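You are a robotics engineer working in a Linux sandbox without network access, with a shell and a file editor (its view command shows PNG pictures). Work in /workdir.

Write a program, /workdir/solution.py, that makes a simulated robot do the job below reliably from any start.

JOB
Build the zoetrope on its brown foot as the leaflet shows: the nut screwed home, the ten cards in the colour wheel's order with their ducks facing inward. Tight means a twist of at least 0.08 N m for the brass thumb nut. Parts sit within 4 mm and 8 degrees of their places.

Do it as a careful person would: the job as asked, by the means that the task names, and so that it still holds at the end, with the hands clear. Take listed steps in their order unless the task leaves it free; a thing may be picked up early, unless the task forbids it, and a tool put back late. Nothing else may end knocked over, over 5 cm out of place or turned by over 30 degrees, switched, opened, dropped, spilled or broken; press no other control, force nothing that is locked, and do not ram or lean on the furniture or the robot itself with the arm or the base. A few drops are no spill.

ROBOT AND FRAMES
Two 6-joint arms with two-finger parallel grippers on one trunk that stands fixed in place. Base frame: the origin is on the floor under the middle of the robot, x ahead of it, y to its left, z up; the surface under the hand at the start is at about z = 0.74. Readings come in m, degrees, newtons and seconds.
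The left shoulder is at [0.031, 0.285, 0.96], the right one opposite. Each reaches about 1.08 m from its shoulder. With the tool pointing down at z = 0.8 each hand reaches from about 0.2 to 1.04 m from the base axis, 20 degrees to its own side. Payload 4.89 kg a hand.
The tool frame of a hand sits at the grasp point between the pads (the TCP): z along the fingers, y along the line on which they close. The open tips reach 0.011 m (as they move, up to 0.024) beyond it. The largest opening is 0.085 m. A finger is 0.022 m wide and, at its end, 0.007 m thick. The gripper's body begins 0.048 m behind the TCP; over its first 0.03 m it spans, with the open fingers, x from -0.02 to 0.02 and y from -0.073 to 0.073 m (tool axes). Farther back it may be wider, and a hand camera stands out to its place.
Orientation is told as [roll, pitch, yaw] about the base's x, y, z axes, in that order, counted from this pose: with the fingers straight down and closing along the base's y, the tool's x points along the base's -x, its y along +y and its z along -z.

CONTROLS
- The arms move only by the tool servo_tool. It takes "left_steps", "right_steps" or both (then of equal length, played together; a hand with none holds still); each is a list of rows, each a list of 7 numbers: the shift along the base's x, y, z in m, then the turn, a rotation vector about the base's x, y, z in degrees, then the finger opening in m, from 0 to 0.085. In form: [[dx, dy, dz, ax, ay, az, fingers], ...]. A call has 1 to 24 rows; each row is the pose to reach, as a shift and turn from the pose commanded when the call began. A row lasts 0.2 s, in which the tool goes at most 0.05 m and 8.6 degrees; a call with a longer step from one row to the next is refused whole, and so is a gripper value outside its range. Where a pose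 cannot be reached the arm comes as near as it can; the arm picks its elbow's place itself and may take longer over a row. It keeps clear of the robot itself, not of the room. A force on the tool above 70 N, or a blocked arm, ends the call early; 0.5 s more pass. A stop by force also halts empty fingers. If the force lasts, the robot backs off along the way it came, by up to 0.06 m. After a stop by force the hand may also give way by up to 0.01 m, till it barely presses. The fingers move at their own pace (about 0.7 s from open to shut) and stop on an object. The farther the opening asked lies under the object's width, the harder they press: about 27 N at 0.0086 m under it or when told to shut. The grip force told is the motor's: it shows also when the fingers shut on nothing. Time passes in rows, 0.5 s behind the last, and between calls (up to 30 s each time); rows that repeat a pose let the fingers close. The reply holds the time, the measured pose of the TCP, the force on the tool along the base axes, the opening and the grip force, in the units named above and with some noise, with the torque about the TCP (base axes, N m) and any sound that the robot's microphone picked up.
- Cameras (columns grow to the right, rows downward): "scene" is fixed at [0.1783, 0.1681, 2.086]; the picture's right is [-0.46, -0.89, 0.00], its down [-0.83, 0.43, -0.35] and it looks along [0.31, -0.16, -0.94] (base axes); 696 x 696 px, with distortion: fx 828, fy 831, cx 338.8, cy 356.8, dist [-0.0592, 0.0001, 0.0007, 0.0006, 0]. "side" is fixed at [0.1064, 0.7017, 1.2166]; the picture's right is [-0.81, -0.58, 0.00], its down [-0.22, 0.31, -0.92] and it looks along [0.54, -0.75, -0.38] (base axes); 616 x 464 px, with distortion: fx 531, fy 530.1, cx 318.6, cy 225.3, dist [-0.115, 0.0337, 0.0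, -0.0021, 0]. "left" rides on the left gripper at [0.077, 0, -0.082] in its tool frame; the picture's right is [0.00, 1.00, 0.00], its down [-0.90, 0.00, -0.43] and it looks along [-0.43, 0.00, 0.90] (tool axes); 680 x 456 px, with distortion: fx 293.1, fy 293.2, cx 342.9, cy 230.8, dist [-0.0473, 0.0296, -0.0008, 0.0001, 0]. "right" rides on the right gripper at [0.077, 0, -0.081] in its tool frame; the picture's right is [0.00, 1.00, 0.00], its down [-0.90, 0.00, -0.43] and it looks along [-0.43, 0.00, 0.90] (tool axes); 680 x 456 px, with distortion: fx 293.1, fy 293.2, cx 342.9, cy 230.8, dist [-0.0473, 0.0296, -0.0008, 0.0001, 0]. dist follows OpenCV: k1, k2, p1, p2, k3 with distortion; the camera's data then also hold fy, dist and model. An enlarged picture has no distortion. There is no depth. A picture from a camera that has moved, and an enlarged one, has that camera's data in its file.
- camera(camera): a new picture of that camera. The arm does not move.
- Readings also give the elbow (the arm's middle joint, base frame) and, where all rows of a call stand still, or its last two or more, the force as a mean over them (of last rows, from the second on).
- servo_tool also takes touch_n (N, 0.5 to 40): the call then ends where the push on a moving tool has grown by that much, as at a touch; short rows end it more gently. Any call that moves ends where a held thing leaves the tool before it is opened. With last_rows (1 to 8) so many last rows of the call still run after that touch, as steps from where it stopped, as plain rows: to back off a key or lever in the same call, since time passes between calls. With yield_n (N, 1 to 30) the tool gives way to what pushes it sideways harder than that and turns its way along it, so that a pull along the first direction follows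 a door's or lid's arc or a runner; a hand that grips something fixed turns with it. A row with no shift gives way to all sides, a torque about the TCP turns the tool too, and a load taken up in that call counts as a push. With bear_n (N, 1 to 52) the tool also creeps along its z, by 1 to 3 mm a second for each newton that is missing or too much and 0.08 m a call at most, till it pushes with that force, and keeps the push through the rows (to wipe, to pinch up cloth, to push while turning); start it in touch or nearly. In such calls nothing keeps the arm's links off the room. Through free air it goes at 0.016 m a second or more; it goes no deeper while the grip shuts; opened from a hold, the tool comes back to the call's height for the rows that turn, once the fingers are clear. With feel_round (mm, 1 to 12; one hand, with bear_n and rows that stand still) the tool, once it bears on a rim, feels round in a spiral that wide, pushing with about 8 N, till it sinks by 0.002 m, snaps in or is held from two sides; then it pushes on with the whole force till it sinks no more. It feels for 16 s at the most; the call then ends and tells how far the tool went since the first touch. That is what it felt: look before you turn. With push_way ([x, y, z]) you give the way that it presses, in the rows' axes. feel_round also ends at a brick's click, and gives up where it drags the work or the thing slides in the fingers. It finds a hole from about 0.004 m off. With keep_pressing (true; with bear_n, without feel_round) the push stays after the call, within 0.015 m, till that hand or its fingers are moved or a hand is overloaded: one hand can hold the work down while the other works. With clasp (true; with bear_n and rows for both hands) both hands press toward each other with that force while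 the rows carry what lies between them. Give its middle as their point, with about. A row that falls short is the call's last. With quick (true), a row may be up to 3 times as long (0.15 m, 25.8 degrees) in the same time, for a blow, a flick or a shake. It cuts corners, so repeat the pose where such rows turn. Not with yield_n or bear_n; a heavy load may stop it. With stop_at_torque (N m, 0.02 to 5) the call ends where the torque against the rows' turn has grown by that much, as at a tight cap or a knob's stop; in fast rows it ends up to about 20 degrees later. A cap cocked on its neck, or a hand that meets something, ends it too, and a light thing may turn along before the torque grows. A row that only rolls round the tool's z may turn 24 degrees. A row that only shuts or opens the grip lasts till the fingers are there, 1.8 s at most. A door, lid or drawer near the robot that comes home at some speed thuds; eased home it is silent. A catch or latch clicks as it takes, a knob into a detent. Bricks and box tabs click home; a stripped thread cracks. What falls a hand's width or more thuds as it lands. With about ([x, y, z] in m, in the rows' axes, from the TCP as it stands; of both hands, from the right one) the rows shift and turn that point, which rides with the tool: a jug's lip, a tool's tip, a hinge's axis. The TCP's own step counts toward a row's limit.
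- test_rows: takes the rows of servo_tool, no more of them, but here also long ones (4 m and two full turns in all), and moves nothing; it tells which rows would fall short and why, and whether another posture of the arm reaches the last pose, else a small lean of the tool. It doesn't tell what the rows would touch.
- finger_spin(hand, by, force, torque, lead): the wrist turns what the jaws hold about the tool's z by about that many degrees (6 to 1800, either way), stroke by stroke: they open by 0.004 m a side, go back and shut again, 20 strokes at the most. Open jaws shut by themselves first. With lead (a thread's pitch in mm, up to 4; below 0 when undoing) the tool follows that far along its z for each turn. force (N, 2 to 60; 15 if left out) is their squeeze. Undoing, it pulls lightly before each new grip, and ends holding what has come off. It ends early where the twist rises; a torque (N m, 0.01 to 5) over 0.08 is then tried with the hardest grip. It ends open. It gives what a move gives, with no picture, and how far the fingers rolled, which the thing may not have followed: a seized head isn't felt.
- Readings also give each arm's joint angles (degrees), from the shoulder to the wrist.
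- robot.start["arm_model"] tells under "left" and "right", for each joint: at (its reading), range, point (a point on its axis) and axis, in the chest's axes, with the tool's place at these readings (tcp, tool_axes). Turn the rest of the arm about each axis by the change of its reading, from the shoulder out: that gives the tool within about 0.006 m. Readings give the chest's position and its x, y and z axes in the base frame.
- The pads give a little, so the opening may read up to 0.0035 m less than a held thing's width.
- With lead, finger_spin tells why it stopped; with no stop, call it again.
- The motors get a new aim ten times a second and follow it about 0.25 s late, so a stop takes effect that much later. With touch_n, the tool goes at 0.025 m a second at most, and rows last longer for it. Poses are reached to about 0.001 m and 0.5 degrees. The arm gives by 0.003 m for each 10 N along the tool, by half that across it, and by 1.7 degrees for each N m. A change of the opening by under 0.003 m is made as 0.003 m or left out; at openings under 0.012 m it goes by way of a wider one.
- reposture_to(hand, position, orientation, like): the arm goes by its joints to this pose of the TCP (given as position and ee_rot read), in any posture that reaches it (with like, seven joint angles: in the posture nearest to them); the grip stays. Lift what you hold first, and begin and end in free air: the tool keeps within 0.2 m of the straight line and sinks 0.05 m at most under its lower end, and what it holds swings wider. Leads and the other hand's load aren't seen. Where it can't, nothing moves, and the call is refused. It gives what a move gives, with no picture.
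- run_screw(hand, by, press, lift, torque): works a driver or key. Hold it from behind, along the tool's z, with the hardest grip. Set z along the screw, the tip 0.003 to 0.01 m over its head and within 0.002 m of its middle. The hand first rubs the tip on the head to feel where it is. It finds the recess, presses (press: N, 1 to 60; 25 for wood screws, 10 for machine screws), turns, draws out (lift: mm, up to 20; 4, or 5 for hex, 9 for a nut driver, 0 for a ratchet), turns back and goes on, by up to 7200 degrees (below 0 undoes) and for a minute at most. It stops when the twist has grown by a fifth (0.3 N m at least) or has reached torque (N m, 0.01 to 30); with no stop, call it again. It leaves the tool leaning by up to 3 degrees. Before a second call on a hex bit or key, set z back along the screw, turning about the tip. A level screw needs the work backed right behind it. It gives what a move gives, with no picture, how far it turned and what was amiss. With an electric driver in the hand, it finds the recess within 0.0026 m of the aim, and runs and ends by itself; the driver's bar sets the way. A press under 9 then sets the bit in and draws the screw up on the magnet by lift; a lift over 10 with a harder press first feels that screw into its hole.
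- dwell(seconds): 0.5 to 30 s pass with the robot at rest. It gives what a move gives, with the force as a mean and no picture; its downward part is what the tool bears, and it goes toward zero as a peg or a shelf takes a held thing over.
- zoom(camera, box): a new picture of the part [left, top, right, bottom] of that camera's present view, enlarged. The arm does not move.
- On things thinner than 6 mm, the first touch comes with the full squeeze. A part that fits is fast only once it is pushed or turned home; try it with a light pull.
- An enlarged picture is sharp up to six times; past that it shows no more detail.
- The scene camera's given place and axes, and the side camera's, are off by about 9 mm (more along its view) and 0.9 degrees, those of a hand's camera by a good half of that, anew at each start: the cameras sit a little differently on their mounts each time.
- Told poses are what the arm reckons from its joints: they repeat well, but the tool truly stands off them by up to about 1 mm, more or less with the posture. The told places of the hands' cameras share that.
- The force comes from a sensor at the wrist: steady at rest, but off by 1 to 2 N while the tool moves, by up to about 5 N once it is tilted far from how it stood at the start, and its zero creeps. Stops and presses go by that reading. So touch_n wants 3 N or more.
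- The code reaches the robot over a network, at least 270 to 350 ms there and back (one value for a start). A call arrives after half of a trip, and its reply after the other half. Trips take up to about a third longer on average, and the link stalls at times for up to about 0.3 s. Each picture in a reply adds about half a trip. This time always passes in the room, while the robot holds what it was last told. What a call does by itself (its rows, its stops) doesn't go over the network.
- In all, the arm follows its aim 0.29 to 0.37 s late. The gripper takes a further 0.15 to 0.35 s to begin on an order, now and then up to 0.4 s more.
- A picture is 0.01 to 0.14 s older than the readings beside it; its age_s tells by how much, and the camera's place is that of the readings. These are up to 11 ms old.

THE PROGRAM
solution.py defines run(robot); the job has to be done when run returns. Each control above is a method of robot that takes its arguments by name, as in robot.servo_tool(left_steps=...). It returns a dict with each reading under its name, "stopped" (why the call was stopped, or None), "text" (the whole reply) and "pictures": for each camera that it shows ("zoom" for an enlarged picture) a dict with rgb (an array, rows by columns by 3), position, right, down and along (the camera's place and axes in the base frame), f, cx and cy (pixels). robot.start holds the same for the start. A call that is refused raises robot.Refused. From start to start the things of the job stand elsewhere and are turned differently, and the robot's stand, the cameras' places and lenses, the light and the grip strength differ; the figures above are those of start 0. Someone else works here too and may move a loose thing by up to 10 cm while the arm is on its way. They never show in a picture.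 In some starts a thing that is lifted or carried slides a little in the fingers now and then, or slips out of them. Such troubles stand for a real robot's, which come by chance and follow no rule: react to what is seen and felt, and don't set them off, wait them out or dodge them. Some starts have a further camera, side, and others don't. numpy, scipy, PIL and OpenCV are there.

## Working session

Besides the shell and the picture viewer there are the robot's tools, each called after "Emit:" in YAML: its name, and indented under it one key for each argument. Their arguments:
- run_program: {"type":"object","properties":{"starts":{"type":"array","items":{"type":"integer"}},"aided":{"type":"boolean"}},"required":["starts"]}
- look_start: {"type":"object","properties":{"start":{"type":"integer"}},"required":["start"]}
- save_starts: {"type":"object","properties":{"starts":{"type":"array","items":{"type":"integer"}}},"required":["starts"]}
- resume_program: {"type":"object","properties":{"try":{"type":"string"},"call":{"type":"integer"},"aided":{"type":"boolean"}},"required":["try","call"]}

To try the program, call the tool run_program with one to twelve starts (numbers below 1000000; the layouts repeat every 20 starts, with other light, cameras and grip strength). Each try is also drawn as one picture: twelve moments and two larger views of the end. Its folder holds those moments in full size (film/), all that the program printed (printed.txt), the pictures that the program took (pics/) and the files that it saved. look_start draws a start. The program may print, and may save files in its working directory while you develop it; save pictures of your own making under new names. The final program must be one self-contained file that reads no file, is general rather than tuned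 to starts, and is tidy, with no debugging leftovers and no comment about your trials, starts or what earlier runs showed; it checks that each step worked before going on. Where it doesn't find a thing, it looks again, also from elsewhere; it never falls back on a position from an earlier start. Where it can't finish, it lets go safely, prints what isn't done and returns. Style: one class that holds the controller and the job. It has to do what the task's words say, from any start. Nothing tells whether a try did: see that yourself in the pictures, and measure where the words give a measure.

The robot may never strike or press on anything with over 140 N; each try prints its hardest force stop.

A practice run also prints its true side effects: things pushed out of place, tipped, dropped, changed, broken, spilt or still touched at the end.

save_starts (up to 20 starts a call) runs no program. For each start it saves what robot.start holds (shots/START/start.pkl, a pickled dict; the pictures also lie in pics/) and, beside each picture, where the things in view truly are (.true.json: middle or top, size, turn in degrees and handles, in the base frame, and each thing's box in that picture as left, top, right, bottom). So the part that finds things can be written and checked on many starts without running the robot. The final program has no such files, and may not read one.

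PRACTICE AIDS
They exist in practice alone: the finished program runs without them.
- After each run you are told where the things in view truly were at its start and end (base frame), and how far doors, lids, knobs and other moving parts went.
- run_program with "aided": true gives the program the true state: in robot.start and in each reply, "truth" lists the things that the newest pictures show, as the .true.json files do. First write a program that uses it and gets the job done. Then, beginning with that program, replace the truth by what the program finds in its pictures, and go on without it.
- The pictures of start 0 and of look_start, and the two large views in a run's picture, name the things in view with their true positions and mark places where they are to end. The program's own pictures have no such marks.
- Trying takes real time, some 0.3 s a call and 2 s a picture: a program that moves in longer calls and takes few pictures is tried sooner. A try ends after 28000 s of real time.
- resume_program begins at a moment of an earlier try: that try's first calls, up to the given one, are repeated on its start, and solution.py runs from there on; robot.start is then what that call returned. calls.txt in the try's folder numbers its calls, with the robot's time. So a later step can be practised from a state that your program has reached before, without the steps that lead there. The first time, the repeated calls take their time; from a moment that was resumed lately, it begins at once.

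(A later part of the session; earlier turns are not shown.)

```bash
cd /workdir/runs; ls 011_start200 011_start200/film; cat 011_start200/printed.txt | cut -c1-220 | head -150
```

```text
011_start200:
calls.txt
film
film.png
log.pkl
pics
printed.txt
solution.py

011_start200/film:
00_0s.png
01_36s.png
02_60s.png
03_98s.png
04_143s.png
05_202s.png
06_251s.png
07_351s.png
08_483s.png
09_630s.png
10_701s.png
11_794s.png
rack ['green', 'pink', 'orange', 'blue', 'brown', 'teal', 'white', 'red', 'purple', 'yellow'] [[-0.55, -0.66], [0.38, 0.18], [0.56, -0.73], [-0.53, 0.36], [0.36, -0.38], [-0.82, -0.08], [-0.02, -0.03], [1.03, -0.17], [0.
stock bead [(array([ 50., -25.]), 0.96), (array([-172.,  191.]), 0.5)]
stock disc [(array([-156.,  188.]), 0.7), (array([-238.,  104.]), 0.2)]
stock washer [(array([ 105., -185.]), 0.74), (array([300., 378.]), 0.34)]
stock nut [(array([144.,   3.]), 0.54), (array([  81., -331.]), 0.24)]
stock band [(array([112., 348.]), 1.15), (array([118., 500.]), 0.38)]
[40 78s] r spindle [-60.21  -0.   101.  ] share 0.47 | tcp [ 12.6   3.9 170.4] [0.4 0.2 0.1] F [-0.2, 0.0, -0.3] w 0.0852
[43 82s] r measure bead [ 50.  -25.    0.1] tilt 0.0 share 0.99 | tcp [ 70.1 -25.6 159.9] [-0.1  0.1  0. ] F [-0.1, -0.2, -0.6] w 0.0852
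plan bead right [15.  0. -0.] cost -0.06 clear 25.2 spare 156
[46 86s] r measure bead [ 49.9 -25.    0.1] tilt 0.0 share 0.99 | tcp [ 49.7 -24.8  90.4] [15.  -0.4  0. ] F [-0.2, -0.7, 0.2] w 0.0381
[49 93s] r gripped bead | tcp [ 48.8 -25.4  29.9] [15.   0.  -0.2] F [-0.3, 0.0, 0.5] w 0.0216
[53 98s] r held bead [-1.  -0.3  0.4 -0.3  0.3  0. ] share 0.86 | tcp [-60.8  -0.6 142.7] [24.9  0.   0. ] F [0.5, -0.1, -0.5] w 0.0216
[56 103s] r brought [ 0.09  0.01 -0.51] | tcp [-60.1   0.3 132. ] [24.9  0.   0. ] F [0.1, -0.6, 0.5] w 0.0216
[58 111s] r lowered 27.2 | tcp [-60.2   0.1  56.7] [24.9  0.   0. ] F [-0.6, -0.4, 0.5] w 0.0216
[63 117s] r spindle [-60.16  -0.01 101.  ] share 0.50 | tcp [  0.3  39.5 170.3] [30.2  0.1 -0.3] F [-0.5, -1.0, 0.5] w 0.0852
[63 117s] r on spindle bead [-59.9  -0.2  26.4] tilt 0.0 share 1.00 | tcp [  0.3  39.5 170.3] [30.2  0.1 -0.3] F [-0.5, -1.0, 0.5] w 0.0852
[67 124s] l measure disc [-156.   188.    -0.2] tilt 0.2 share 0.84 | tcp [-136.5  188.5  159.9] [0.2 0.2 0.1] F [-0.2, 0.5, 0.7] w 0.0852
plan disc left [-17.   0.   0.] cost -0.55 clear 122.1 spare 400
[70 128s] l measure disc [-155.9  188.    -0.1] tilt 0.0 share 0.86 | tcp [-155.4  187.9  101.6] [-17.3   0.1   0.1] F [-0.1, 0.0, 0.9] w 0.044
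[73 136s] l gripped disc | tcp [-156.2  188.6   40.6] [-17.3   0.1   0.1] F [-0.3, 1.1, 1.0] w 0.0281
[76 141s] l held disc [ 0.1  0.3  0.  -0.  -0.  -5.8] share 0.77 | tcp [-61.   -0.6 152.9] [-24.8   0.2   0.1] F [-0.2, 0.4, -0.3] w 0.0281
[80 148s] l brought [ 0.25 -0.05 -0.16] | tcp [-60.5  -0.2 143.6] [-24.8   0.2   0.1] F [0.0, 0.8, 0.2] w 0.0281
[82 156s] l lowered 41.0 | tcp [-60.3  -0.3  81.8] [-24.8   0.2   0.1] F [-0.4, 0.3, 0.2] w 0.0275
[87 161s] l spindle [-60.19   0.1  101.  ] share 0.47 | tcp [  4.2 -42.8 159.1] [-30.1   0.2  -0. ] F [-0.4, 0.4, 0.7] w 0.0852
[87 161s] l on spindle disc [-60.   -0.1  39.6] tilt 0.1 share 0.68 | tcp [  4.2 -42.8 159.1] [-30.1   0.2  -0. ] F [-0.4, 0.4, 0.7] w 0.0852
[91 170s] r measure washer [ 106.  -186.    -0.1] tilt 0.0 share 0.96 | tcp [ 125.1 -184.8  159.7] [-0.  -0.1  0.2] F [-0.7, -0.9, -0.1] w 0.0852
plan washer right [-75.   0.  -0.] cost -0.31 clear 18.8 spare 168
[94 176s] r measure washer [ 105.9 -186.    -0.2] tilt 0.0 share 0.98 | tcp [ 106.2 -186.5   86.7] [-75.   -0.   -0.3] F [0.1, -0.3, 0.3] w 0.0423
[97 182s] r gripped washer | tcp [ 105.7 -186.4   26.3] [-75.    0.1   0. ] F [0.3, -0.7, 0.0] w 0.026
[101 189s] r held washer [-0.3 -0.2  1.   0.8  0.2 -0. ] share 0.99 | tcp [-60.4  -0.2 139.7] [24.5  0.  -0.3] F [-0.1, -0.2, -0.4] w 0.0248
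[106 198s] r brought [ 0.16 -0.11 -0.15] | tcp [-59.5   0.6 128.4] [25.  -0.6  0. ] F [-0.6, -0.3, 0.2] w 0.0248
[108 204s] r lowered 80.7 | tcp [-59.3   0.4 106.2] [25.  -0.6  0. ] F [0.2, 0.2, 0.5] w 0.0248
[113 209s] r spindle [-60.22  -0.03 101.  ] share 0.47 | tcp [  0.1  39.2 170.2] [29.5 -0.2  0. ] F [0.2, -0.3, 0.1] w 0.0848
[113 209s] r on spindle washer [-59.8  -0.3  79.6] tilt 0.0 share 0.96 | tcp [  0.1  39.2 170.2] [29.5 -0.2  0. ] F [0.2, -0.3, 0.1] w 0.0848
[117 218s] l measure nut [143.9   3.   -0. ] tilt 0.0 share 0.76 | tcp [155.5   8.7 159.8] [-0.2  0.2 -0. ] F [0.2, 0.7, 0.7] w 0.0852
plan nut right [15. -0.  0.] cost 0.02 clear 30.6 spare 59
[121 227s] r measure nut [143.8   2.9  -0. ] tilt 0.0 share 0.56 | tcp [144.3   2.5  89.1] [14.7  0.1  0.3] F [0.0, -0.2, -0.1] w 0.042
[124 234s] r gripped nut | tcp [144.2   2.9  28.3] [14.7 -0.1  0.2] F [-0.1, -0.2, 0.3] w 0.0257
[128 239s] r held nut [ 0.7 -0.1 -1.   0.1 -0.1  0. ] share 0.45 | tcp [-59.2  -0.2 141.2] [25.2 -0.1  0.2] F [0.7, -0.8, -0.8] w 0.0257
[131 244s] r brought [ 0.06  0.08 -0.17] | tcp [-60.2   0.1 132.1] [25.2 -0.1  0.2] F [0.2, 0.2, 0.1] w 0.0257
[133 248s] r STOP stopped in row 2 (right hand): the force on the tool changed by as much as was asked; the commanded pose now l | tcp [-60.1  -0.3 123.3] [25.2 -0.1  0.2] F [-0.6, -0.5, 0.6] w 0.0257
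[133 248s] r lowered 94.0 | tcp [-60.1  -0.3 123.3] [25.2 -0.1  0.2] F [-0.6, -0.5, 0.6] w 0.0257
[138 254s] r spindle [-60.21  -0.26 101.  ] share 0.58 | tcp [  0.4  39.4 170.2] [30.1 -0.1 -0.2] F [-0.6, -0.7, -0.1] w 0.0417
[138 254s] r on spindle nut [-60.3  -0.3  95.8] tilt 0.0 share 0.72 | tcp [  0.4  39.4 170.2] [30.1 -0.1 -0.2] F [-0.6, -0.7, -0.1] w 0.0417
[145 269s] r brought [0.13 0.54 0.06] | tcp [-60.1   0.3 121.6] [162.5  -0.1  -0. ] F [0.1, -0.3, 0.6] w 0.0355
[146 271s] r stroke 0 [-0.02, 0.03, 0.02] | tcp [-60.1   0.2 121.7] [162.5  -0.1  -0. ] F [0.1, -0.4, 0.3] w 0.026
[147 276s] r turned [0.1, -0.03, 0.03] | tcp [-59.9  -0.7 120.8] [-113.5    0.3    0.2] F [1.7, -3.3, 2.7] w 0.026
[152 286s] r brought [-0.07 -0.36  0.46] | tcp [-60.3  -0.6 122. ] [163.   -0.5   0.4] F [0.0, -0.7, 0.0] w 0.036
[153 288s] r stroke 1 [0.04, 0.01, 0.02] | tcp [-60.2  -0.  120.9] [163.   -0.5   0.4] F [0.8, 1.4, -0.1] w 0.026
[154 293s] r turned [-0.03, 0.05, 0.04] | tcp [-60.1  -0.3 120. ] [-112.8    0.6    0.4] F [0.4, 0.5, 0.7] w 0.026
[160 305s] r brought [-0.17  0.14 -0.44] | tcp [-60.4  -0.1 121.1] [162.9   0.2   0.2] F [0.2, -0.3, 0.0] w 0.036
[161 307s] r stroke 2 [0.04, 0.08, 0.02] | tcp [-60.4  -0.1 121.2] [162.9   0.2   0.2] F [0.5, -0.3, 0.1] w 0.0257
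[162 310s] r turned [0.12, 0.02, 0.03] | tcp [-60.1  -0.4 120.3] [-113.2    0.1   -0.3] F [2.7, -2.0, 0.8] w 0.0252
[165 317s] r brought [-0.27 -0.06 -0.34] | tcp [-60.5  -0.3 121.2] [162.8   0.4   0.5] F [0.3, -0.3, -0.2] w 0.0364
[166 319s] r stroke 3 [0.05, 0.06, 0.01] | tcp [-60.5  -0.1 121.2] [162.7   0.3   0.5] F [0.7, 0.9, 0.0] w 0.0252
[167 324s] r turned [0.14, 0.07, 0.04] | tcp [-59.9  -0.4 120.3] [-113.4    0.4   -0.5] F [-0.4, -0.5, 2.8] w 0.0252
[171 332s] r brought [-0.17  0.34 -0.14] | tcp [-60.4   0.1 121.4] [162.5  -0.2  -0.1] F [0.2, 0.0, -0.5] w 0.0364
[172 334s] r stroke 4 [0.0, 0.03, 0.02] | tcp [-60.5  -0.2 121.4] [162.5  -0.1  -0.1] F [0.1, -0.1, -0.3] w 0.0257
[173 340s] r turned [0.04, -0.03, 0.05] | tcp [-60.1  -0.8 120.2] [-113.2    0.3    0.1] F [1.2, -2.5, 2.5] w 0.0257
[179 351s] r brought [ 0.13 -0.26 -0.84] | tcp [-60.1  -0.5 120.7] [162.5  -0.1  -0.6] F [0.3, 0.1, 0.2] w 0.0355
[180 353s] r stroke 5 [0.01, 0.01, 0.02] | tcp [-60.   -0.1 120.8] [162.5  -0.1  -0.5] F [0.6, 2.3, 0.6] w 0.026
[181 357s] r turned [-0.06, 0.03, 0.04] | tcp [-60.1  -0.4 119.8] [-113.5   -0.2    0.1] F [1.8, -1.5, 2.3] w 0.026
[188 370s] r brought [ 0.23 -0.46  0.16] | tcp [-60.   -0.7 121.7] [162.7  -0.1   0.3] F [0.5, 0.2, -0.1] w 0.036
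[189 372s] r stroke 6 [-0.08, 0.07, 0.03] | tcp [-60.2  -0.1 120.9] [162.7  -0.1   0.3] F [1.5, 3.1, 0.0] w 0.026
[191 383s] r turned [0.03, 0.05, 0.05] | tcp [-60.   -0.2 119.7] [-113.5    0.2    0.1] F [0.1, -0.3, 3.6] w 0.026
[194 390s] r brought [ 0.13 -0.06 -0.44] | tcp [-60.1  -0.3 121.1] [162.9  -0.1   0.3] F [0.2, -0.1, 0.0] w 0.036
[195 392s] r stroke 7 [0.03, 0.03, 0.02] | tcp [-60.1  -0.2 121.1] [162.9  -0.1   0.3] F [0.3, 0.5, 0.7] w 0.0257
[197 404s] r STOP stopped in row 16 (right hand): the torque grew by the amount asked; the commanded pose is now the measured on | tcp [-60.   -0.1 120.4] [-63.    0.2  -0.3] F [0.3, 0.0, 0.8] w 0.0252
[197 404s] r turned [0.03, 0.0, -0.06] | tcp [-60.   -0.1 120.4] [-63.    0.2  -0.3] F [0.3, 0.0, 0.8] w 0.0252
[198 406s] r tq [-0.09, 0.13, 0.14]  | tcp [-60.   -0.1 120.4] [-64.3   0.3  -0.4] F [-1.5, -1.0, 10.5] w 0.0252
[199 408s] r tq [-0.02, 0.05, 0.13]  | tcp [-60.   -0.  120.4] [-66.    0.3  -0.4] F [-1.8, -1.3, 8.7] w 0.0252
[200 409s] r tq [-0.06, 0.18, 0.13]  | tcp [-60.   -0.  120.4] [-68.2   0.2  -0.4] F [-0.1, -0.5, 6.3] w 0.0252
[201 411s] r tq [-0.05, 0.09, 0.16]  | tcp [-59.9  -0.  120.3] [-70.    0.3  -0.4] F [-1.5, -1.1, 8.2] w 0.0252
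[202 412s] r tq [-0.07, 0.18, 0.18]  | tcp [-59.9  -0.  120.3] [-72.    0.3  -0.4] F [-0.8, -0.9, 8.2] w 0.0252
[207 418s] r spindle [-60.54  -0.22 101.  ] share 0.67 | tcp [-38.2 -68.7 169.7] [-74.6   0.1   0.1] F [-0.2, -0.3, 0.6] w 0.0364
[207 418s] r on spindle nut [-60.5  -0.2  90.1] tilt 0.0 share 0.62 | tcp [-38.2 -68.7 169.7] [-74.6   0.1   0.1] F [-0.2, -0.3, 0.6] w 0.0364
wheel ['red', 'orange', 'yellow', 'green', 'teal', 'blue', 'purple', 'pink', 'brown', 'white'] 0.21215974766336707
[212 425s] r drum [-60.3  -0.4  39.8] yaw 8.0 tilt 0.2 share 0.83 | tcp [-38.5 -66.4 185. ] [-0.4 -0.1  0.1] F [0.1, -0.7, -0.2] w 0.0364
[218 440s] r gripped red | tcp [  49.7 -175.3   80.5] [89.7 -0.2  0.1] F [0.8, 0.2, 0.7] w 0.0024
[222 446s] r drum [-60.3  -0.4  39.9] yaw 7.9 tilt 0.1 share 0.78 | tcp [-74.7 -82.3 143.8] [-9.5 -2.2 -0. ] F [0.1, 0.1, 0.1] w 0.0024
[223 446s] r card [-0.1 -0.   0.2  0.1 -0.1 -0. ] share 0.69 [ 1.1217 -0.2066] | tcp [-74.7 -82.3 143.8] [-9.5 -2.2 -0. ] F [0.1, 0.1, 0.1] w 0.0024
[226 453s] r brought [ 0.06 -0.08  0.3 ] | tcp [-71.2 -62.2 133.3] [-9.5 -2.2 -0. ] F [0.1, -0.2, 0.6] w 0.0024
[227 456s] r in slot -1.3 | tcp [-71.1 -62.4 119.7] [-9.5 -2.2 -0. ] F [0.7, -0.4, 0.3] w 0.0024
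[228 459s] r swung | tcp [-23.7 -51.2 119.4] [36.3 -2.3  0.1] F [0.7, -1.3, 0.7] w 0.0024
[234 471s] r gripped orange | tcp [-100.  -294.8   80. ] [89.9 -0.2  0.2] F [0.8, -0.1, 0.0] w 0.0024
[238 477s] r drum [-60.8  -0.1  39.9] yaw -17.9 tilt 0.1 share 0.77 | tcp [-61.4 -83.7 143.2] [ 0.  -2.1 -0.1] F [0.2, 0.3, 0.6] w 0.0024
[239 477s] r card [-0.2 -0.1  0.5  0.1 -0.  -0.1] share 0.76 [ 0.6622 -0.8175] | tcp [-61.4 -83.7 143.2] [ 0.  -2.1 -0.1] F [0.2, 0.3, 0.6] w 0.0024
[242 483s] r brought [ 0.3  -0.09  0.81] | tcp [-60.3 -63.  133.1] [ 0.  -2.1 -0.1] F [0.8, -0.4, 0.6] w 0.0024
[243 486s] r in slot -1.5 | tcp [-60.1 -63.1 118.8] [ 0.  -2.2 -0.1] F [0.9, 0.1, 0.6] w 0.0024
[244 489s] r swung | tcp [-23.2 -50.7 119.1] [36.2 -2.3 -0.1] F [0.3, -1.7, 0.1] w 0.0024
[250 501s] r gripped yellow | tcp [  50.1 -294.7   81.3] [90.  -0.   0.3] F [0.1, -0.2, 0.4] w 0.0024
[254 507s] r drum [-60.6   0.1  40. ] yaw -17.5 tilt 0.1 share 0.74 | tcp [-60.9 -83.  145. ] [ 0.1 -2.1  0.2] F [0.2, -0.4, -0.4] w 0.0024
[255 507s] r card [-0.3 -0.   0.3  0.  -0.  -0. ] share 0.65 [ 0.3319 -2.0746] | tcp [-60.9 -83.  145. ] [ 0.1 -2.1  0.2] F [0.2, -0.4, -0.4] w 0.0024
[260 517s] r brought [ 0.36  0.19 -0.48] | tcp [-59.1 -62.6 133.4] [ 0.1 -2.1  0.2] F [0.8, -0.2, 0.2] w 0.0024
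[261 520s] r in slot -1.9 | tcp [-59.2 -62.8 120. ] [ 0.1 -2.1  0.2] F [0.1, -1.3, 0.8] w 0.0024
[262 523s] r swung | tcp [-23.1 -50.8 120.5] [35.5 -2.2  0.1] F [0.1, -0.4, 0.8] w 0.0024
[268 535s] r gripped green | tcp [ -99.4 -175.1   80.8] [90.   0.3  0.1] F [0.6, -0.1, -0.2] w 0.0024
[272 541s] r drum [-60.6   0.2  40. ] yaw 17.9 tilt 0.1 share 0.71 | tcp [-61.  -83.2 143.9] [ 0.2 -2.2 -0.2] F [-0.3, -0.2, 0.7] w 0.0024
[273 541s] r card [-0.7 -0.1  0.2  0.1  0.1 -0.1] share 0.78 [-0.55  -0.765] | tcp [-61.  -83.2 143.9] [ 0.2 -2.2 -0.2] F [-0.3, -0.2, 0.7] w 0.0024
[278 551s] r brought [ 0.6   0.44 -0.11] | tcp [-59.7 -61.8 133.4] [ 0.2 -2.4 -0.2] F [0.5, -0.8, -0.1] w 0.0024
[279 554s] r in slot -0.9 | tcp [-59.7 -62.1 120.6] [ 0.2 -2.5 -0.2] F [0.4, -0.9, 0.5] w 0.0024
[280 557s] r swung | tcp [-23.6 -50.1 120.5] [36.2 -2.7 -0.1] F [0.4, -1.0, 0.4] w 0.0024
[286 569s] r gripped teal | tcp [ -25.2 -264.5   80.3] [90.  -0.2 -0. ] F [0.3, -0.5, 0.3] w 0.0024
[290 575s] r drum [-60.8   0.   40.1] yaw -17.8 tilt 0.3 share 0.67 | tcp [-60.3 -83.3 143.3] [ 0.2 -2.2 -0.3] F [0.3, -1.0, 0.3] w 0.0024
[291 575s] r card [-0.6 -0.1  0.4  0.1 -0.  -0. ] share 0.66 [-0.8846 -0.1042] | tcp [-60.3 -83.3 143.3] [ 0.2 -2.2 -0.3] F [0.3, -1.0, 0.3] w 0.0024
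[294 581s] r brought [-0.19 -0.23 -0.23] | tcp [-60.5 -63.  132.7] [ 0.2 -2.2 -0.3] F [0.2, -0.2, -0.3] w 0.0024
[295 584s] r in slot -1.4 | tcp [-59.7 -63.  119.5] [ 0.2 -2.2 -0.3] F [0.1, -0.1, 1.3] w 0.0024
[296 587s] r swung | tcp [-23.6 -50.8 119.5] [36.1 -2.3 -0.2] F [0.6, -1.7, 0.6] w 0.0024
[302 599s] r gripped blue | tcp [ -25.  -145.    80.8] [90.1  0.1 -0.2] F [0.9, -0.7, 0.9] w 0.0024
[306 606s] r drum [-60.7   0.   40. ] yaw -18.0 tilt 0.1 share 0.59 | tcp [-61.  -83.1 144.3] [ 0.1 -2.2 -0.1] F [0.1, -0.3, 0.4] w 0.0024
[307 606s] r card [-0.5 -0.1  0.4  0.1  0.1 -0. ] share 0.77 [-0.5282  0.3596] | tcp [-61.  -83.1 144.3] [ 0.1 -2.2 -0.1] F [0.1, -0.3, 0.4] w 0.0024
[310 612s] r brought [-0.02 -0.09 -0.11] | tcp [-60.3 -62.8 133.3] [ 0.1 -2.2 -0.1] F [0.0, -0.2, -0.1] w 0.0024
[311 615s] r in slot -1.1 | tcp [-60.  -63.  120.3] [ 0.1 -2.2 -0.1] F [0.0, -0.3, 1.2] w 0.0024
[312 618s] r swung | tcp [-24.  -50.6 120.3] [35.9 -2.5 -0.1] F [0.4, -0.5, 0.2] w 0.0024
[318 630s] r gripped purple | tcp [  49.9 -234.8   80.5] [90.1 -0.   0.1] F [0.9, -0.1, -0.4] w 0.0024
[322 636s] r drum [-60.8   0.   40.1] yaw 17.8 tilt 0.1 share 0.58 | tcp [-60.3 -83.2 143.5] [ 0.  -2.3 -0. ] F [0.1, -0.1, 0.0] w 0.0024
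[323 636s] r card [-0.6 -0.1  0.4  0.1 -0.  -0. ] share 0.82 [0.4498 0.5905] | tcp [-60.3 -83.2 143.5] [ 0.  -2.3 -0. ] F [0.1, -0.1, 0.0] w 0.0024
[328 646s] r brought [0.8  0.06 0.46] | tcp [-59.6 -62.5 133.5] [ 0.  -2.3 -0. ] F [0.0, -0.5, -0.1] w 0.0024
[329 649s] r in slot -0.9 | tcp [-59.8 -62.8 120.1] [ 0.  -2.3 -0. ] F [-0.2, -0.3, 0.6] w 0.0024
[330 652s] r swung | tcp [-23.  -50.5 120.1] [36.3 -2.5  0. ] F [0.0, -0.3, 0.2] w 0.0024
[336 664s] r gripped pink | tcp [ -99.9 -235.3   80.9] [90.   0.   0.1] F [-0.2, -0.6, 0.7] w 0.0024
[340 670s] r drum [-60.8  -0.3  40. ] yaw -17.5 tilt 0.1 share 0.54 | tcp [-60.1 -83.3 144.4] [ 0.2 -2.3 -0. ] F [-0.1, 0.2, 0.1] w 0.0024
[341 670s] r card [ 0.2 -0.1  0.2  0.1 -0.1 -0. ] share 0.80 [0.5102 0.1603] | tcp [-60.1 -83.3 144.4] [ 0.2 -2.3 -0. ] F [-0.1, 0.2, 0.1] w 0.0024
[344 677s] r brought [ 0.08  0.16 -0.09] | tcp [-60.4 -62.6 133.7] [ 0.2 -2.3 -0. ] F [-0.5, -0.2, 0.1] w 0.0024
[345 680s] r in slot -1.5 | tcp [-60.3 -63.2 120.3] [ 0.2 -2.3 -0. ] F [0.1, -0.6, 1.5] w 0.0024
[346 683s] r swung | tcp [-23.9 -51.6 120.1] [35.6 -2.3  0. ] F [-0.2, -0.7, 0.0] w 0.0024
[352 695s] r gripped brown | tcp [ -24.9 -205.    80.4] [90.   0.2  0.2] F [-0.3, 0.4, 0.7] w 0.0024
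[356 701s] r drum [-60.8  -0.1  40. ] yaw 17.7 tilt 0.1 share 0.48 | tcp [-61.4 -83.5 143.3] [ 0.  -2.4 -0. ] F [-0.2, -0.6, 1.1] w 0.0024
[357 701s] r card [-0.1 -0.1  0.1  0.1 -0.1 -0. ] share 0.83 [ 0.375  -0.4434] | tcp [-61.4 -83.5 143.3] [ 0.  -2.4 -0. ] F [-0.2, -0.6, 1.1] w 0.0024
[362 711s] r brought [ 0.54 -0.47  0.69] | tcp [-60.5 -62.9 134. ] [ 0.  -2.4 -0. ] F [0.4, -0.8, 0.3] w 0.0024
[363 714s] r in slot -0.3 | tcp [-60.6 -62.9 121. ] [ 0.  -2.3 -0.1] F [0.0, 0.5, 1.9] w 0.0024
[364 717s] r swung | tcp [-23.6 -51.2 120.8] [36.3 -2.5 -0. ] F [0.4, -0.3, 1.2] w 0.0024
[370 729s] r gripped white | tcp [ -24.7 -324.8   80.4] [90.2  0.2 -0. ] F [-0.3, -0.5, 0.3] w 0.0024
[374 735s] r drum [-60.7   0.1  40. ] yaw -17.9 tilt 0.1 share 0.42 | tcp [-60.6 -82.9 143.7] [ 0.1 -2.7 -0.1] F [0.0, -0.5, 0.5] w 0.0024
[375 735s] r card [-0.5 -0.1  0.7  0.1  0.1 -0. ] share 0.75 [-0.0004 -0.0364] | tcp [-60.6 -82.9 143.7] [ 0.1 -2.7 -0.1] F [0.0, -0.5, 0.5] w 0.0024
[378 742s] r brought [-0.01  0.14 -0.22] | tcp [-60.3 -61.9 132.5] [ 0.1 -2.6 -0.1] F [-0.8, -0.3, 0.0] w 0.0024
[379 745s] r in slot -1.2 | tcp [-60.1 -62.7 119.5] [ 0.1 -2.6 -0.1] F [0.0, 0.6, 0.5] w 0.0024
[383 751s] l measure band [111.  346.1   0.6] tilt 0.5 share 0.73 | tcp [131.8 348.4 159.8] [ 0.  -0.2 -0.3] F [0.2, -0.5, 0.8] w 0.0852
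plan band left [-0.  0. -0.] cost -1.03 clear 89.2 spare 177
[385 755s] l measure band [111.3 346.3   0.4] tilt 0.3 share 0.76 | tcp [110.6 272.8  99.5] [ 0.2  0.6 -0.1] F [0.6, -0.2, 1.1] w 0.0236
[388 762s] l gripped band | tcp [111.1 272.5  39.5] [-0.2  0.5 -0.5] F [0.2, -0.8, 1.4] w 0.0024
[394 771s] l band held [-0.1  0.   0.   0.3 -0.2  0. ] share 0.54 | tcp [-102.8  -60.8  171.5] [-35.1   0.7  -0.8] F [0.6, 0.2, 1.0] w 0.0024
[397 774s] l band held [-0. -0. -0. -0.  0.  0.] share 0.53 | tcp [-102.7  -60.7  172.7] [-35.1   0.2  -0.7] F [0.7, -0.2, 1.0] w 0.0024
[401 781s] l brought [-0.   -0.22 -0.04] | tcp [-102.8  -60.7  159.5] [-35.1   0.2  -0.7] F [0.1, -0.2, 1.2] w 0.0024
[402 784s] l band down [-0.0604 -0.0013  0.1033] | tcp [-102.6  -61.5  142.8] [-35.1   0.2  -0.7] F [0.7, 0.2, 1.2] w 0.0024
real 763 calls 408
```

```bash
cd /workdir/runs; grep -n "stroke\|turned\|tq\|STOP\|felt\|on spindle nut\|band\|wheel\|^rack" 011_start205/printed.txt | cut -c1-200; echo; cut -c1-160 011_start218/printed.txt | tail -30
```

```text
1:rack ['green', 'pink', 'orange', 'blue', 'brown', 'teal', 'white', 'red', 'purple', 'yellow'] [[-0.54, -0.66], [0.4, 0.19], [0.55, -0.67], [-0.55, 0.36], [0.36, -0.43], [-0.85, -0.05], [-0.11, 0.01]
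6:stock band [(array([150., 344.]), 0.72), (array([220., 426.]), 0.33)]
21:[74 139s] l STOP stopped in row 4 (left hand): the held thing left the tool; the commanded pose is now the measured one | tcp [-103.1  180.9   65.5] [-20.9   0.   -0.2] F [0.2, -0.3, -0.9] w 0.0
39:[118 216s] l STOP stopped in row 3 (left hand): the held thing left the tool; the commanded pose is now the measured one | tcp [146.6 123.9  43.5] [-14.7   0.3 -15.9] F [0.6, -0.7, -1.0] w 0.0
55:[164 296s] r STOP stopped in row 6 (right hand): the force on the tool changed by as much as was asked; the commanded pose now l | tcp [-67.1  -0.6 130.6] [14.9 -0.4 -7.9] F [-0.2, -0.5, 0.9] w 0.0
56:[165 303s] r STOP stopped in row 3 (right hand): it sank and bears again, or is held from two sides; the commanded pose is now t | tcp [-64.1  -0.  124.6] [14.8  0.2 -8.1] F [0.4, 0.0, 0.1] w 0.025
57:[165 303s] r felt 92.5 | tcp [-64.1  -0.  124.6] [14.8  0.2 -8.1] F [0.4, 0.0, 0.1] w 0.0251
58:[166 304s] r STOP stopped in row 2 (right hand): the force on the tool changed by as much as was asked; the commanded pose now l | tcp [-64.   -0.  124.8] [14.8  0.3 -8.1] F [0.2, -0.3, -0.3] w 0.0
61:[171 309s] r on spindle nut [-60.1  -0.1  95.3] tilt 0.0 share 0.54 | tcp [ 11.5  22.7 154.2] [14.9 -0.2 -0.1] F [-0.4, -0.4, -0.3] w 0.0415
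63:[179 326s] r stroke 0 [0.07, -0.06, 0.0] | tcp [-60.1   0.  120.8] [152.1  -0.4   0. ] F [2.2, 3.0, 0.1] w 0.0257
64:[180 331s] r turned [0.15, 0.02, 0.03] | tcp [-60.    0.6 119.4] [-123.5    0.6    0.8] F [0.7, 2.4, 3.0] w 0.0257
66:[184 340s] r stroke 1 [0.08, -0.04, 0.02] | tcp [-60.1   0.8 121.7] [151.6   0.1   0.1] F [1.6, 1.7, -0.3] w 0.0251
67:[185 343s] r turned [0.07, -0.02, 0.02] | tcp [-60.1   0.3 120.8] [-124.2    0.    -0.2] F [-1.1, -0.2, 3.8] w 0.0251
69:[193 358s] r stroke 2 [0.07, -0.02, 0.0] | tcp [-60.3   1.  121.6] [152.1   0.1   0. ] F [1.2, 1.7, -0.4] w 0.0257
70:[194 363s] r turned [0.01, 0.01, 0.03] | tcp [-60.3   0.4 120.9] [-123.9    0.1   -0.2] F [-0.4, 0.2, 2.6] w 0.0251
72:[202 378s] r stroke 3 [0.03, -0.05, -0.01] | tcp [-60.2   0.6 122.1] [152.3   0.2   0. ] F [1.2, 2.5, -0.5] w 0.0257
73:[203 383s] r turned [0.06, -0.02, 0.03] | tcp [-60.1   0.1 121. ] [-123.6    0.2    0.2] F [2.8, 0.7, 3.7] w 0.0257
75:[207 392s] r stroke 4 [0.1, -0.04, 0.01] | tcp [-60.2   0.3 121.6] [152.2  -0.2   0.2] F [1.2, 1.7, -0.2] w 0.026
76:[208 397s] r turned [0.01, 0.0, 0.03] | tcp [-60.1   0.3 120.6] [-124.     0.2   -0.3] F [-1.2, 0.2, 3.7] w 0.026
78:[212 406s] r stroke 5 [0.09, -0.07, 0.02] | tcp [-59.8   0.3 121.5] [152.3   0.2  -0.1] F [0.5, 0.9, -0.3] w 0.026
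79:[213 410s] r turned [0.0, -0.07, 0.04] | tcp [-59.8   0.2 120.7] [-124.2   -0.3   -0. ] F [-1.7, 2.5, 3.4] w 0.026
81:[221 425s] r stroke 6 [0.09, 0.01, 0.02] | tcp [-59.6   0.1 120.9] [152.1  -0.2  -0.3] F [0.6, -0.1, -0.3] w 0.0257
82:[223 436s] r turned [0.09, -0.05, 0.02] | tcp [-60.1   0.6 120.1] [-124.2   -0.1    0.6] F [0.5, -0.4, 2.8] w 0.0257
84:[228 446s] r stroke 7 [0.08, -0.06, 0.0] | tcp [-60.4   0.4 120.9] [152.3   0.2   0.1] F [0.8, 1.3, 0.1] w 0.0251
85:[230 459s] r STOP stopped in row 16 (right hand): the torque grew by the amount asked; the commanded pose is now the measured on | tcp [-60.   -0.1 119.8] [-74.   -0.1  -0.2] F [-0.6, -0.3, 0.0] w 
86:[230 459s] r turned [0.07, -0.15, -0.06] | tcp [-60.   -0.1 119.8] [-74.   -0.1  -0.2] F [-0.6, -0.3, 0.0] w 0.0251
87:[231 460s] r tq [0.0, -0.03, 0.02]  | tcp [-59.7   0.2 119.7] [-76.   -0.4  -0.3] F [-2.5, -0.9, 6.8] w 0.0251
88:[232 462s] r tq [-0.04, 0.02, 0.08]  | tcp [-59.7   0.2 119.6] [-78.   -0.3  -0.3] F [-2.3, -0.6, 7.2] w 0.0251
89:[233 464s] r tq [0.02, -0.02, 0.11]  | tcp [-59.8   0.2 119.5] [-79.8  -0.2  -0.3] F [-2.3, -1.1, 7.2] w 0.0251
90:[234 465s] r tq [0.03, -0.03, 0.1]  | tcp [-59.8   0.3 119.5] [-81.7  -0.1  -0.3] F [-2.1, -0.9, 7.5] w 0.0251
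91:[235 467s] r tq [-0.01, 0.0, 0.12]  | tcp [-59.7   0.3 119.4] [-83.7  -0.1  -0.4] F [-2.8, -1.1, 9.6] w 0.0251
92:[236 468s] r tq [-0.03, 0.01, 0.13]  | tcp [-59.8   0.3 119.3] [-85.5  -0.1  -0.4] F [-2.0, -0.7, 7.6] w 0.0251
93:[237 470s] r tq [0.02, 0.01, 0.14]  | tcp [-59.6   0.4 119.2] [-87.7  -0.3  -0.5] F [-2.6, -1.3, 7.3] w 0.0251
94:[238 471s] r tq [0.03, -0.02, 0.14]  | tcp [-59.6   0.4 119.2] [-89.5  -0.2  -0.5] F [-2.8, -1.1, 7.5] w 0.0251
95:[239 473s] r tq [0.01, 0.02, 0.17]  | tcp [-59.6   0.1 119.1] [-91.4  -0.2  -0.5] F [-2.2, -0.9, 7.3] w 0.0251
96:[240 474s] r tq [-0.02, 0.02, 0.15]  | tcp [-59.6   0.  119. ] [-93.6  -0.1  -0.2] F [-1.9, -0.7, 7.4] w 0.0251
97:[241 476s] r tq [0.03, -0.06, 0.17]  | tcp [-59.5   0.1 118.9] [-95.6  -0.3  -0.4] F [-3.0, -1.5, 7.8] w 0.0251
98:[242 477s] r tq [0.01, -0.09, 0.24]  | tcp [-59.5   0.1 118.7] [-97.3  -0.2  -0.4] F [-2.8, -1.0, 6.9] w 0.0257
100:[247 483s] r on spindle nut [-60.3  -0.5  88.2] tilt 0.0 share 0.61 | tcp [-75.5 -73.3 154.9] [-104.9   -0.1    0.3] F [-0.4, -0.2, -0.5] w 0.0363
101:wheel ['red', 'orange', 'yellow', 'green', 'teal', 'blue', 'purple', 'pink', 'brown', 'white'] 0.15215611689333441
107:[267 520s] r STOP stopped in row 11 (right hand): the force on the tool changed by as much as was asked; the commanded pose now  | tcp [-47.7 -62.5 119.7] [10.5 -2.1  0.1] F [-1.1, 0.7, 0.8] w 0.0
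120:[301 584s] r STOP stopped in row 11 (right hand): the force on the tool changed by as much as was asked; the commanded pose now  | tcp [-60.8 -62.6 118.9] [-0.6 -2.3  0.5] F [-0.5, -0.1, 0.2] w 0.
133:[335 648s] r STOP stopped in row 11 (right hand): the force on the tool changed by as much as was asked; the commanded pose now  | tcp [-60.9 -63.5 119.8] [-0.1 -2.2  0.1] F [-0.7, 0.9, 0.4] w 0.0
152:[387 745s] r STOP stopped in row 11 (right hand): the force on the tool changed by as much as was asked; the commanded pose now  | tcp [-61.7 -62.4 119.4] [ 0.  -2.2  0. ] F [-0.5, 0.1, -0.1] w 0.
159:[405 779s] r STOP stopped in row 11 (right hand): the force on the tool changed by as much as was asked; the commanded pose now  | tcp [-60.1 -64.  120.2] [ 0.2 -2.   0.1] F [-0.4, 1.0, 0.3] w 0.0
167:[427 819s] l measure band [145.6 341.2  -1.9] tilt 11.7 share 0.76 | tcp [145.4 349.6 159.9] [ 0. -0.  0.] F [0.3, -0.2, -0.4] w 0.0853
168:plan band left [61.  8.  9.] cost -0.80 clear 15.9 spare 55
169:[429 824s] l measure band [145.9 341.1  -3.1] tilt 10.3 share 0.76 | tcp [ 90.2 380.4 106.5] [60.5  7.8  8.6] F [0.0, -0.3, 0.2] w 0.0239
170:[432 830s] l gripped band | tcp [ 91.5 380.6  45.6] [60.5  7.8  8.7] F [-0.1, -0.2, 0.4] w 0.0025
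171:[438 839s] l band held [-0.  -0.3 -0.3  1.   1.4  0. ] share 0.68 | tcp [-30.9  64.1 176.2] [-24.8   2.2  -0.3] F [0.0, 0.0, -0.8] w 0.0025
172:[441 842s] l band held [-0.1  0.1 -0.1  0.   0.1  0. ] share 0.67 | tcp [-28.4  64.8 173.8] [-24.8   0.8   0.1] F [0.2, -0.1, -0.1] w 0.0025
174:[446 852s] l band down [-0.0603 -0.      0.1016] | tcp [-29.5  65.4 142.9] [-24.8   0.8   0.1] F [-0.1, -0.6, -0.3] w 0.0025

[76 147s] l measure disc [-169.3  198.    -1.1] tilt 11.2 share 0.81 | tcp [-135.8  188.1  159.5] [-0.1  0.   0. ] F [0.2, -0.1, -0.4] w 0.0852
plan disc left [ -8.   2. -11.] cost -0.58 clear 138.3 spare 311
[79 151s] l measure disc [-172.5  200.2   -3.3] tilt 10.0 share 0.21 | tcp [-177.1  198.2   99.9] [ -8.1   1.6 -10.9] F [0.6, -0.4, 0.3] w 0.0444
[80 151s] l measure disc [-230.8   95.6   -1.4] tilt 14.1 share 0.10 | tcp [-177.1  198.2   99.9] [ -8.1   1.6 -10.9] F [0.6, -0.4, 0.3] w 0.0444
[83 155s] l measure disc [-169.4  198.1   -1.1] tilt 11.2 share 0.82 | tcp [-136.   188.   159.8] [0.1 0.1 0. ] F [0.0, -0.1, -0.1] w 0.0849
plan disc left [ -8.   2. -11.] cost -0.58 clear 138.3 spare 311
[86 160s] l measure disc [-172.3  200.3   -3.6] tilt 10.5 share 0.20 | tcp [-177.6  197.7   99.1] [ -8.4   1.6 -11.2] F [0.0, -0.5, 0.4] w 0.0447
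[87 160s] l measure disc [-230.4   95.    -2.8] tilt 13.1 share 0.10 | tcp [-177.6  197.7   99.1] [ -8.4   1.6 -11.2] F [0.0, -0.5, 0.4] w 0.0447
[90 164s] l measure disc [-169.4  197.9   -1.1] tilt 11.2 share 0.80 | tcp [-136.4  188.1  160.7] [-0.1  0.   0.2] F [0.1, -0.3, -0.5] w 0.0849
plan disc left [ -8.   2. -11.] cost -0.58 clear 138.3 spare 311
[93 169s] l measure disc [-172.7  200.1   -2.5] tilt 9.0 share 0.19 | tcp [-177.   197.8   99.4] [ -8.    1.6 -11.2] F [0.4, -0.6, -0.2] w 0.0447
[94 169s] l measure disc [-232.    97.6   -3. ] tilt 12.1 share 0.07 | tcp [-177.   197.8   99.4] [ -8.    1.6 -11.2] F [0.4, -0.6, -0.2] w 0.0447
[97 174s] l measure disc [-169.4  198.    -1.1] tilt 11.2 share 0.81 | tcp [-135.8  188.6  159.9] [-0.2 -0.  -0.3] F [0.1, 0.0, -0.3] w 0.0849
plan disc left [ -8.   2. -11.] cost -0.58 clear 138.3 spare 311
[100 178s] l measure disc [-172.3  200.3   -3.7] tilt 10.7 share 0.21 | tcp [-178.3  197.4   99.1] [ -8.    1.8 -11. ] F [0.2, -0.5, 0.2] w 0.0447
[101 178s] l measure disc [-233.7   98.3    0.3] tilt 13.2 share 0.12 | tcp [-178.3  197.4   99.1] [ -8.    1.8 -11. ] F [0.2, -0.5, 0.2] w 0.0447
[104 182s] l measure disc [-169.5  198.    -1.1] tilt 11.2 share 0.81 | tcp [-135.9  188.3  160.6] [-0.2 -0.2  0.3] F [0.5, -0.5, -0.5] w 0.0849
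plan disc left [ -8.   2. -11.] cost -0.58 clear 138.4 spare 311
[107 187s] l measure disc [-172.5  200.1   -3.2] tilt 9.8 share 0.18 | tcp [-177.   197.5   99.5] [ -8.3   1.5 -11.3] F [0.5, -0.5, 0.2] w 0.0447
[108 187s] l measure disc [-232.3   97.    -2.5] tilt 13.1 share 0.09 | tcp [-177.   197.5   99.5] [ -8.3   1.5 -11.3] F [0.5, -0.5, 0.2] w 0.0447
Traceback (most recent call last):
  File "solution.py", line 8, in run
    try: z.build()
         ~~~~~~~^^
  File "/workdir/dev/sol.py", line 1224, in build
    hand = self.mount_part(name)
  File "/workdir/dev/sol.py", line 1049, in mount_part
    raise RuntimeError(f"the {name} could not be mounted")
RuntimeError: the disc could not be mounted
real 148 calls 108
```

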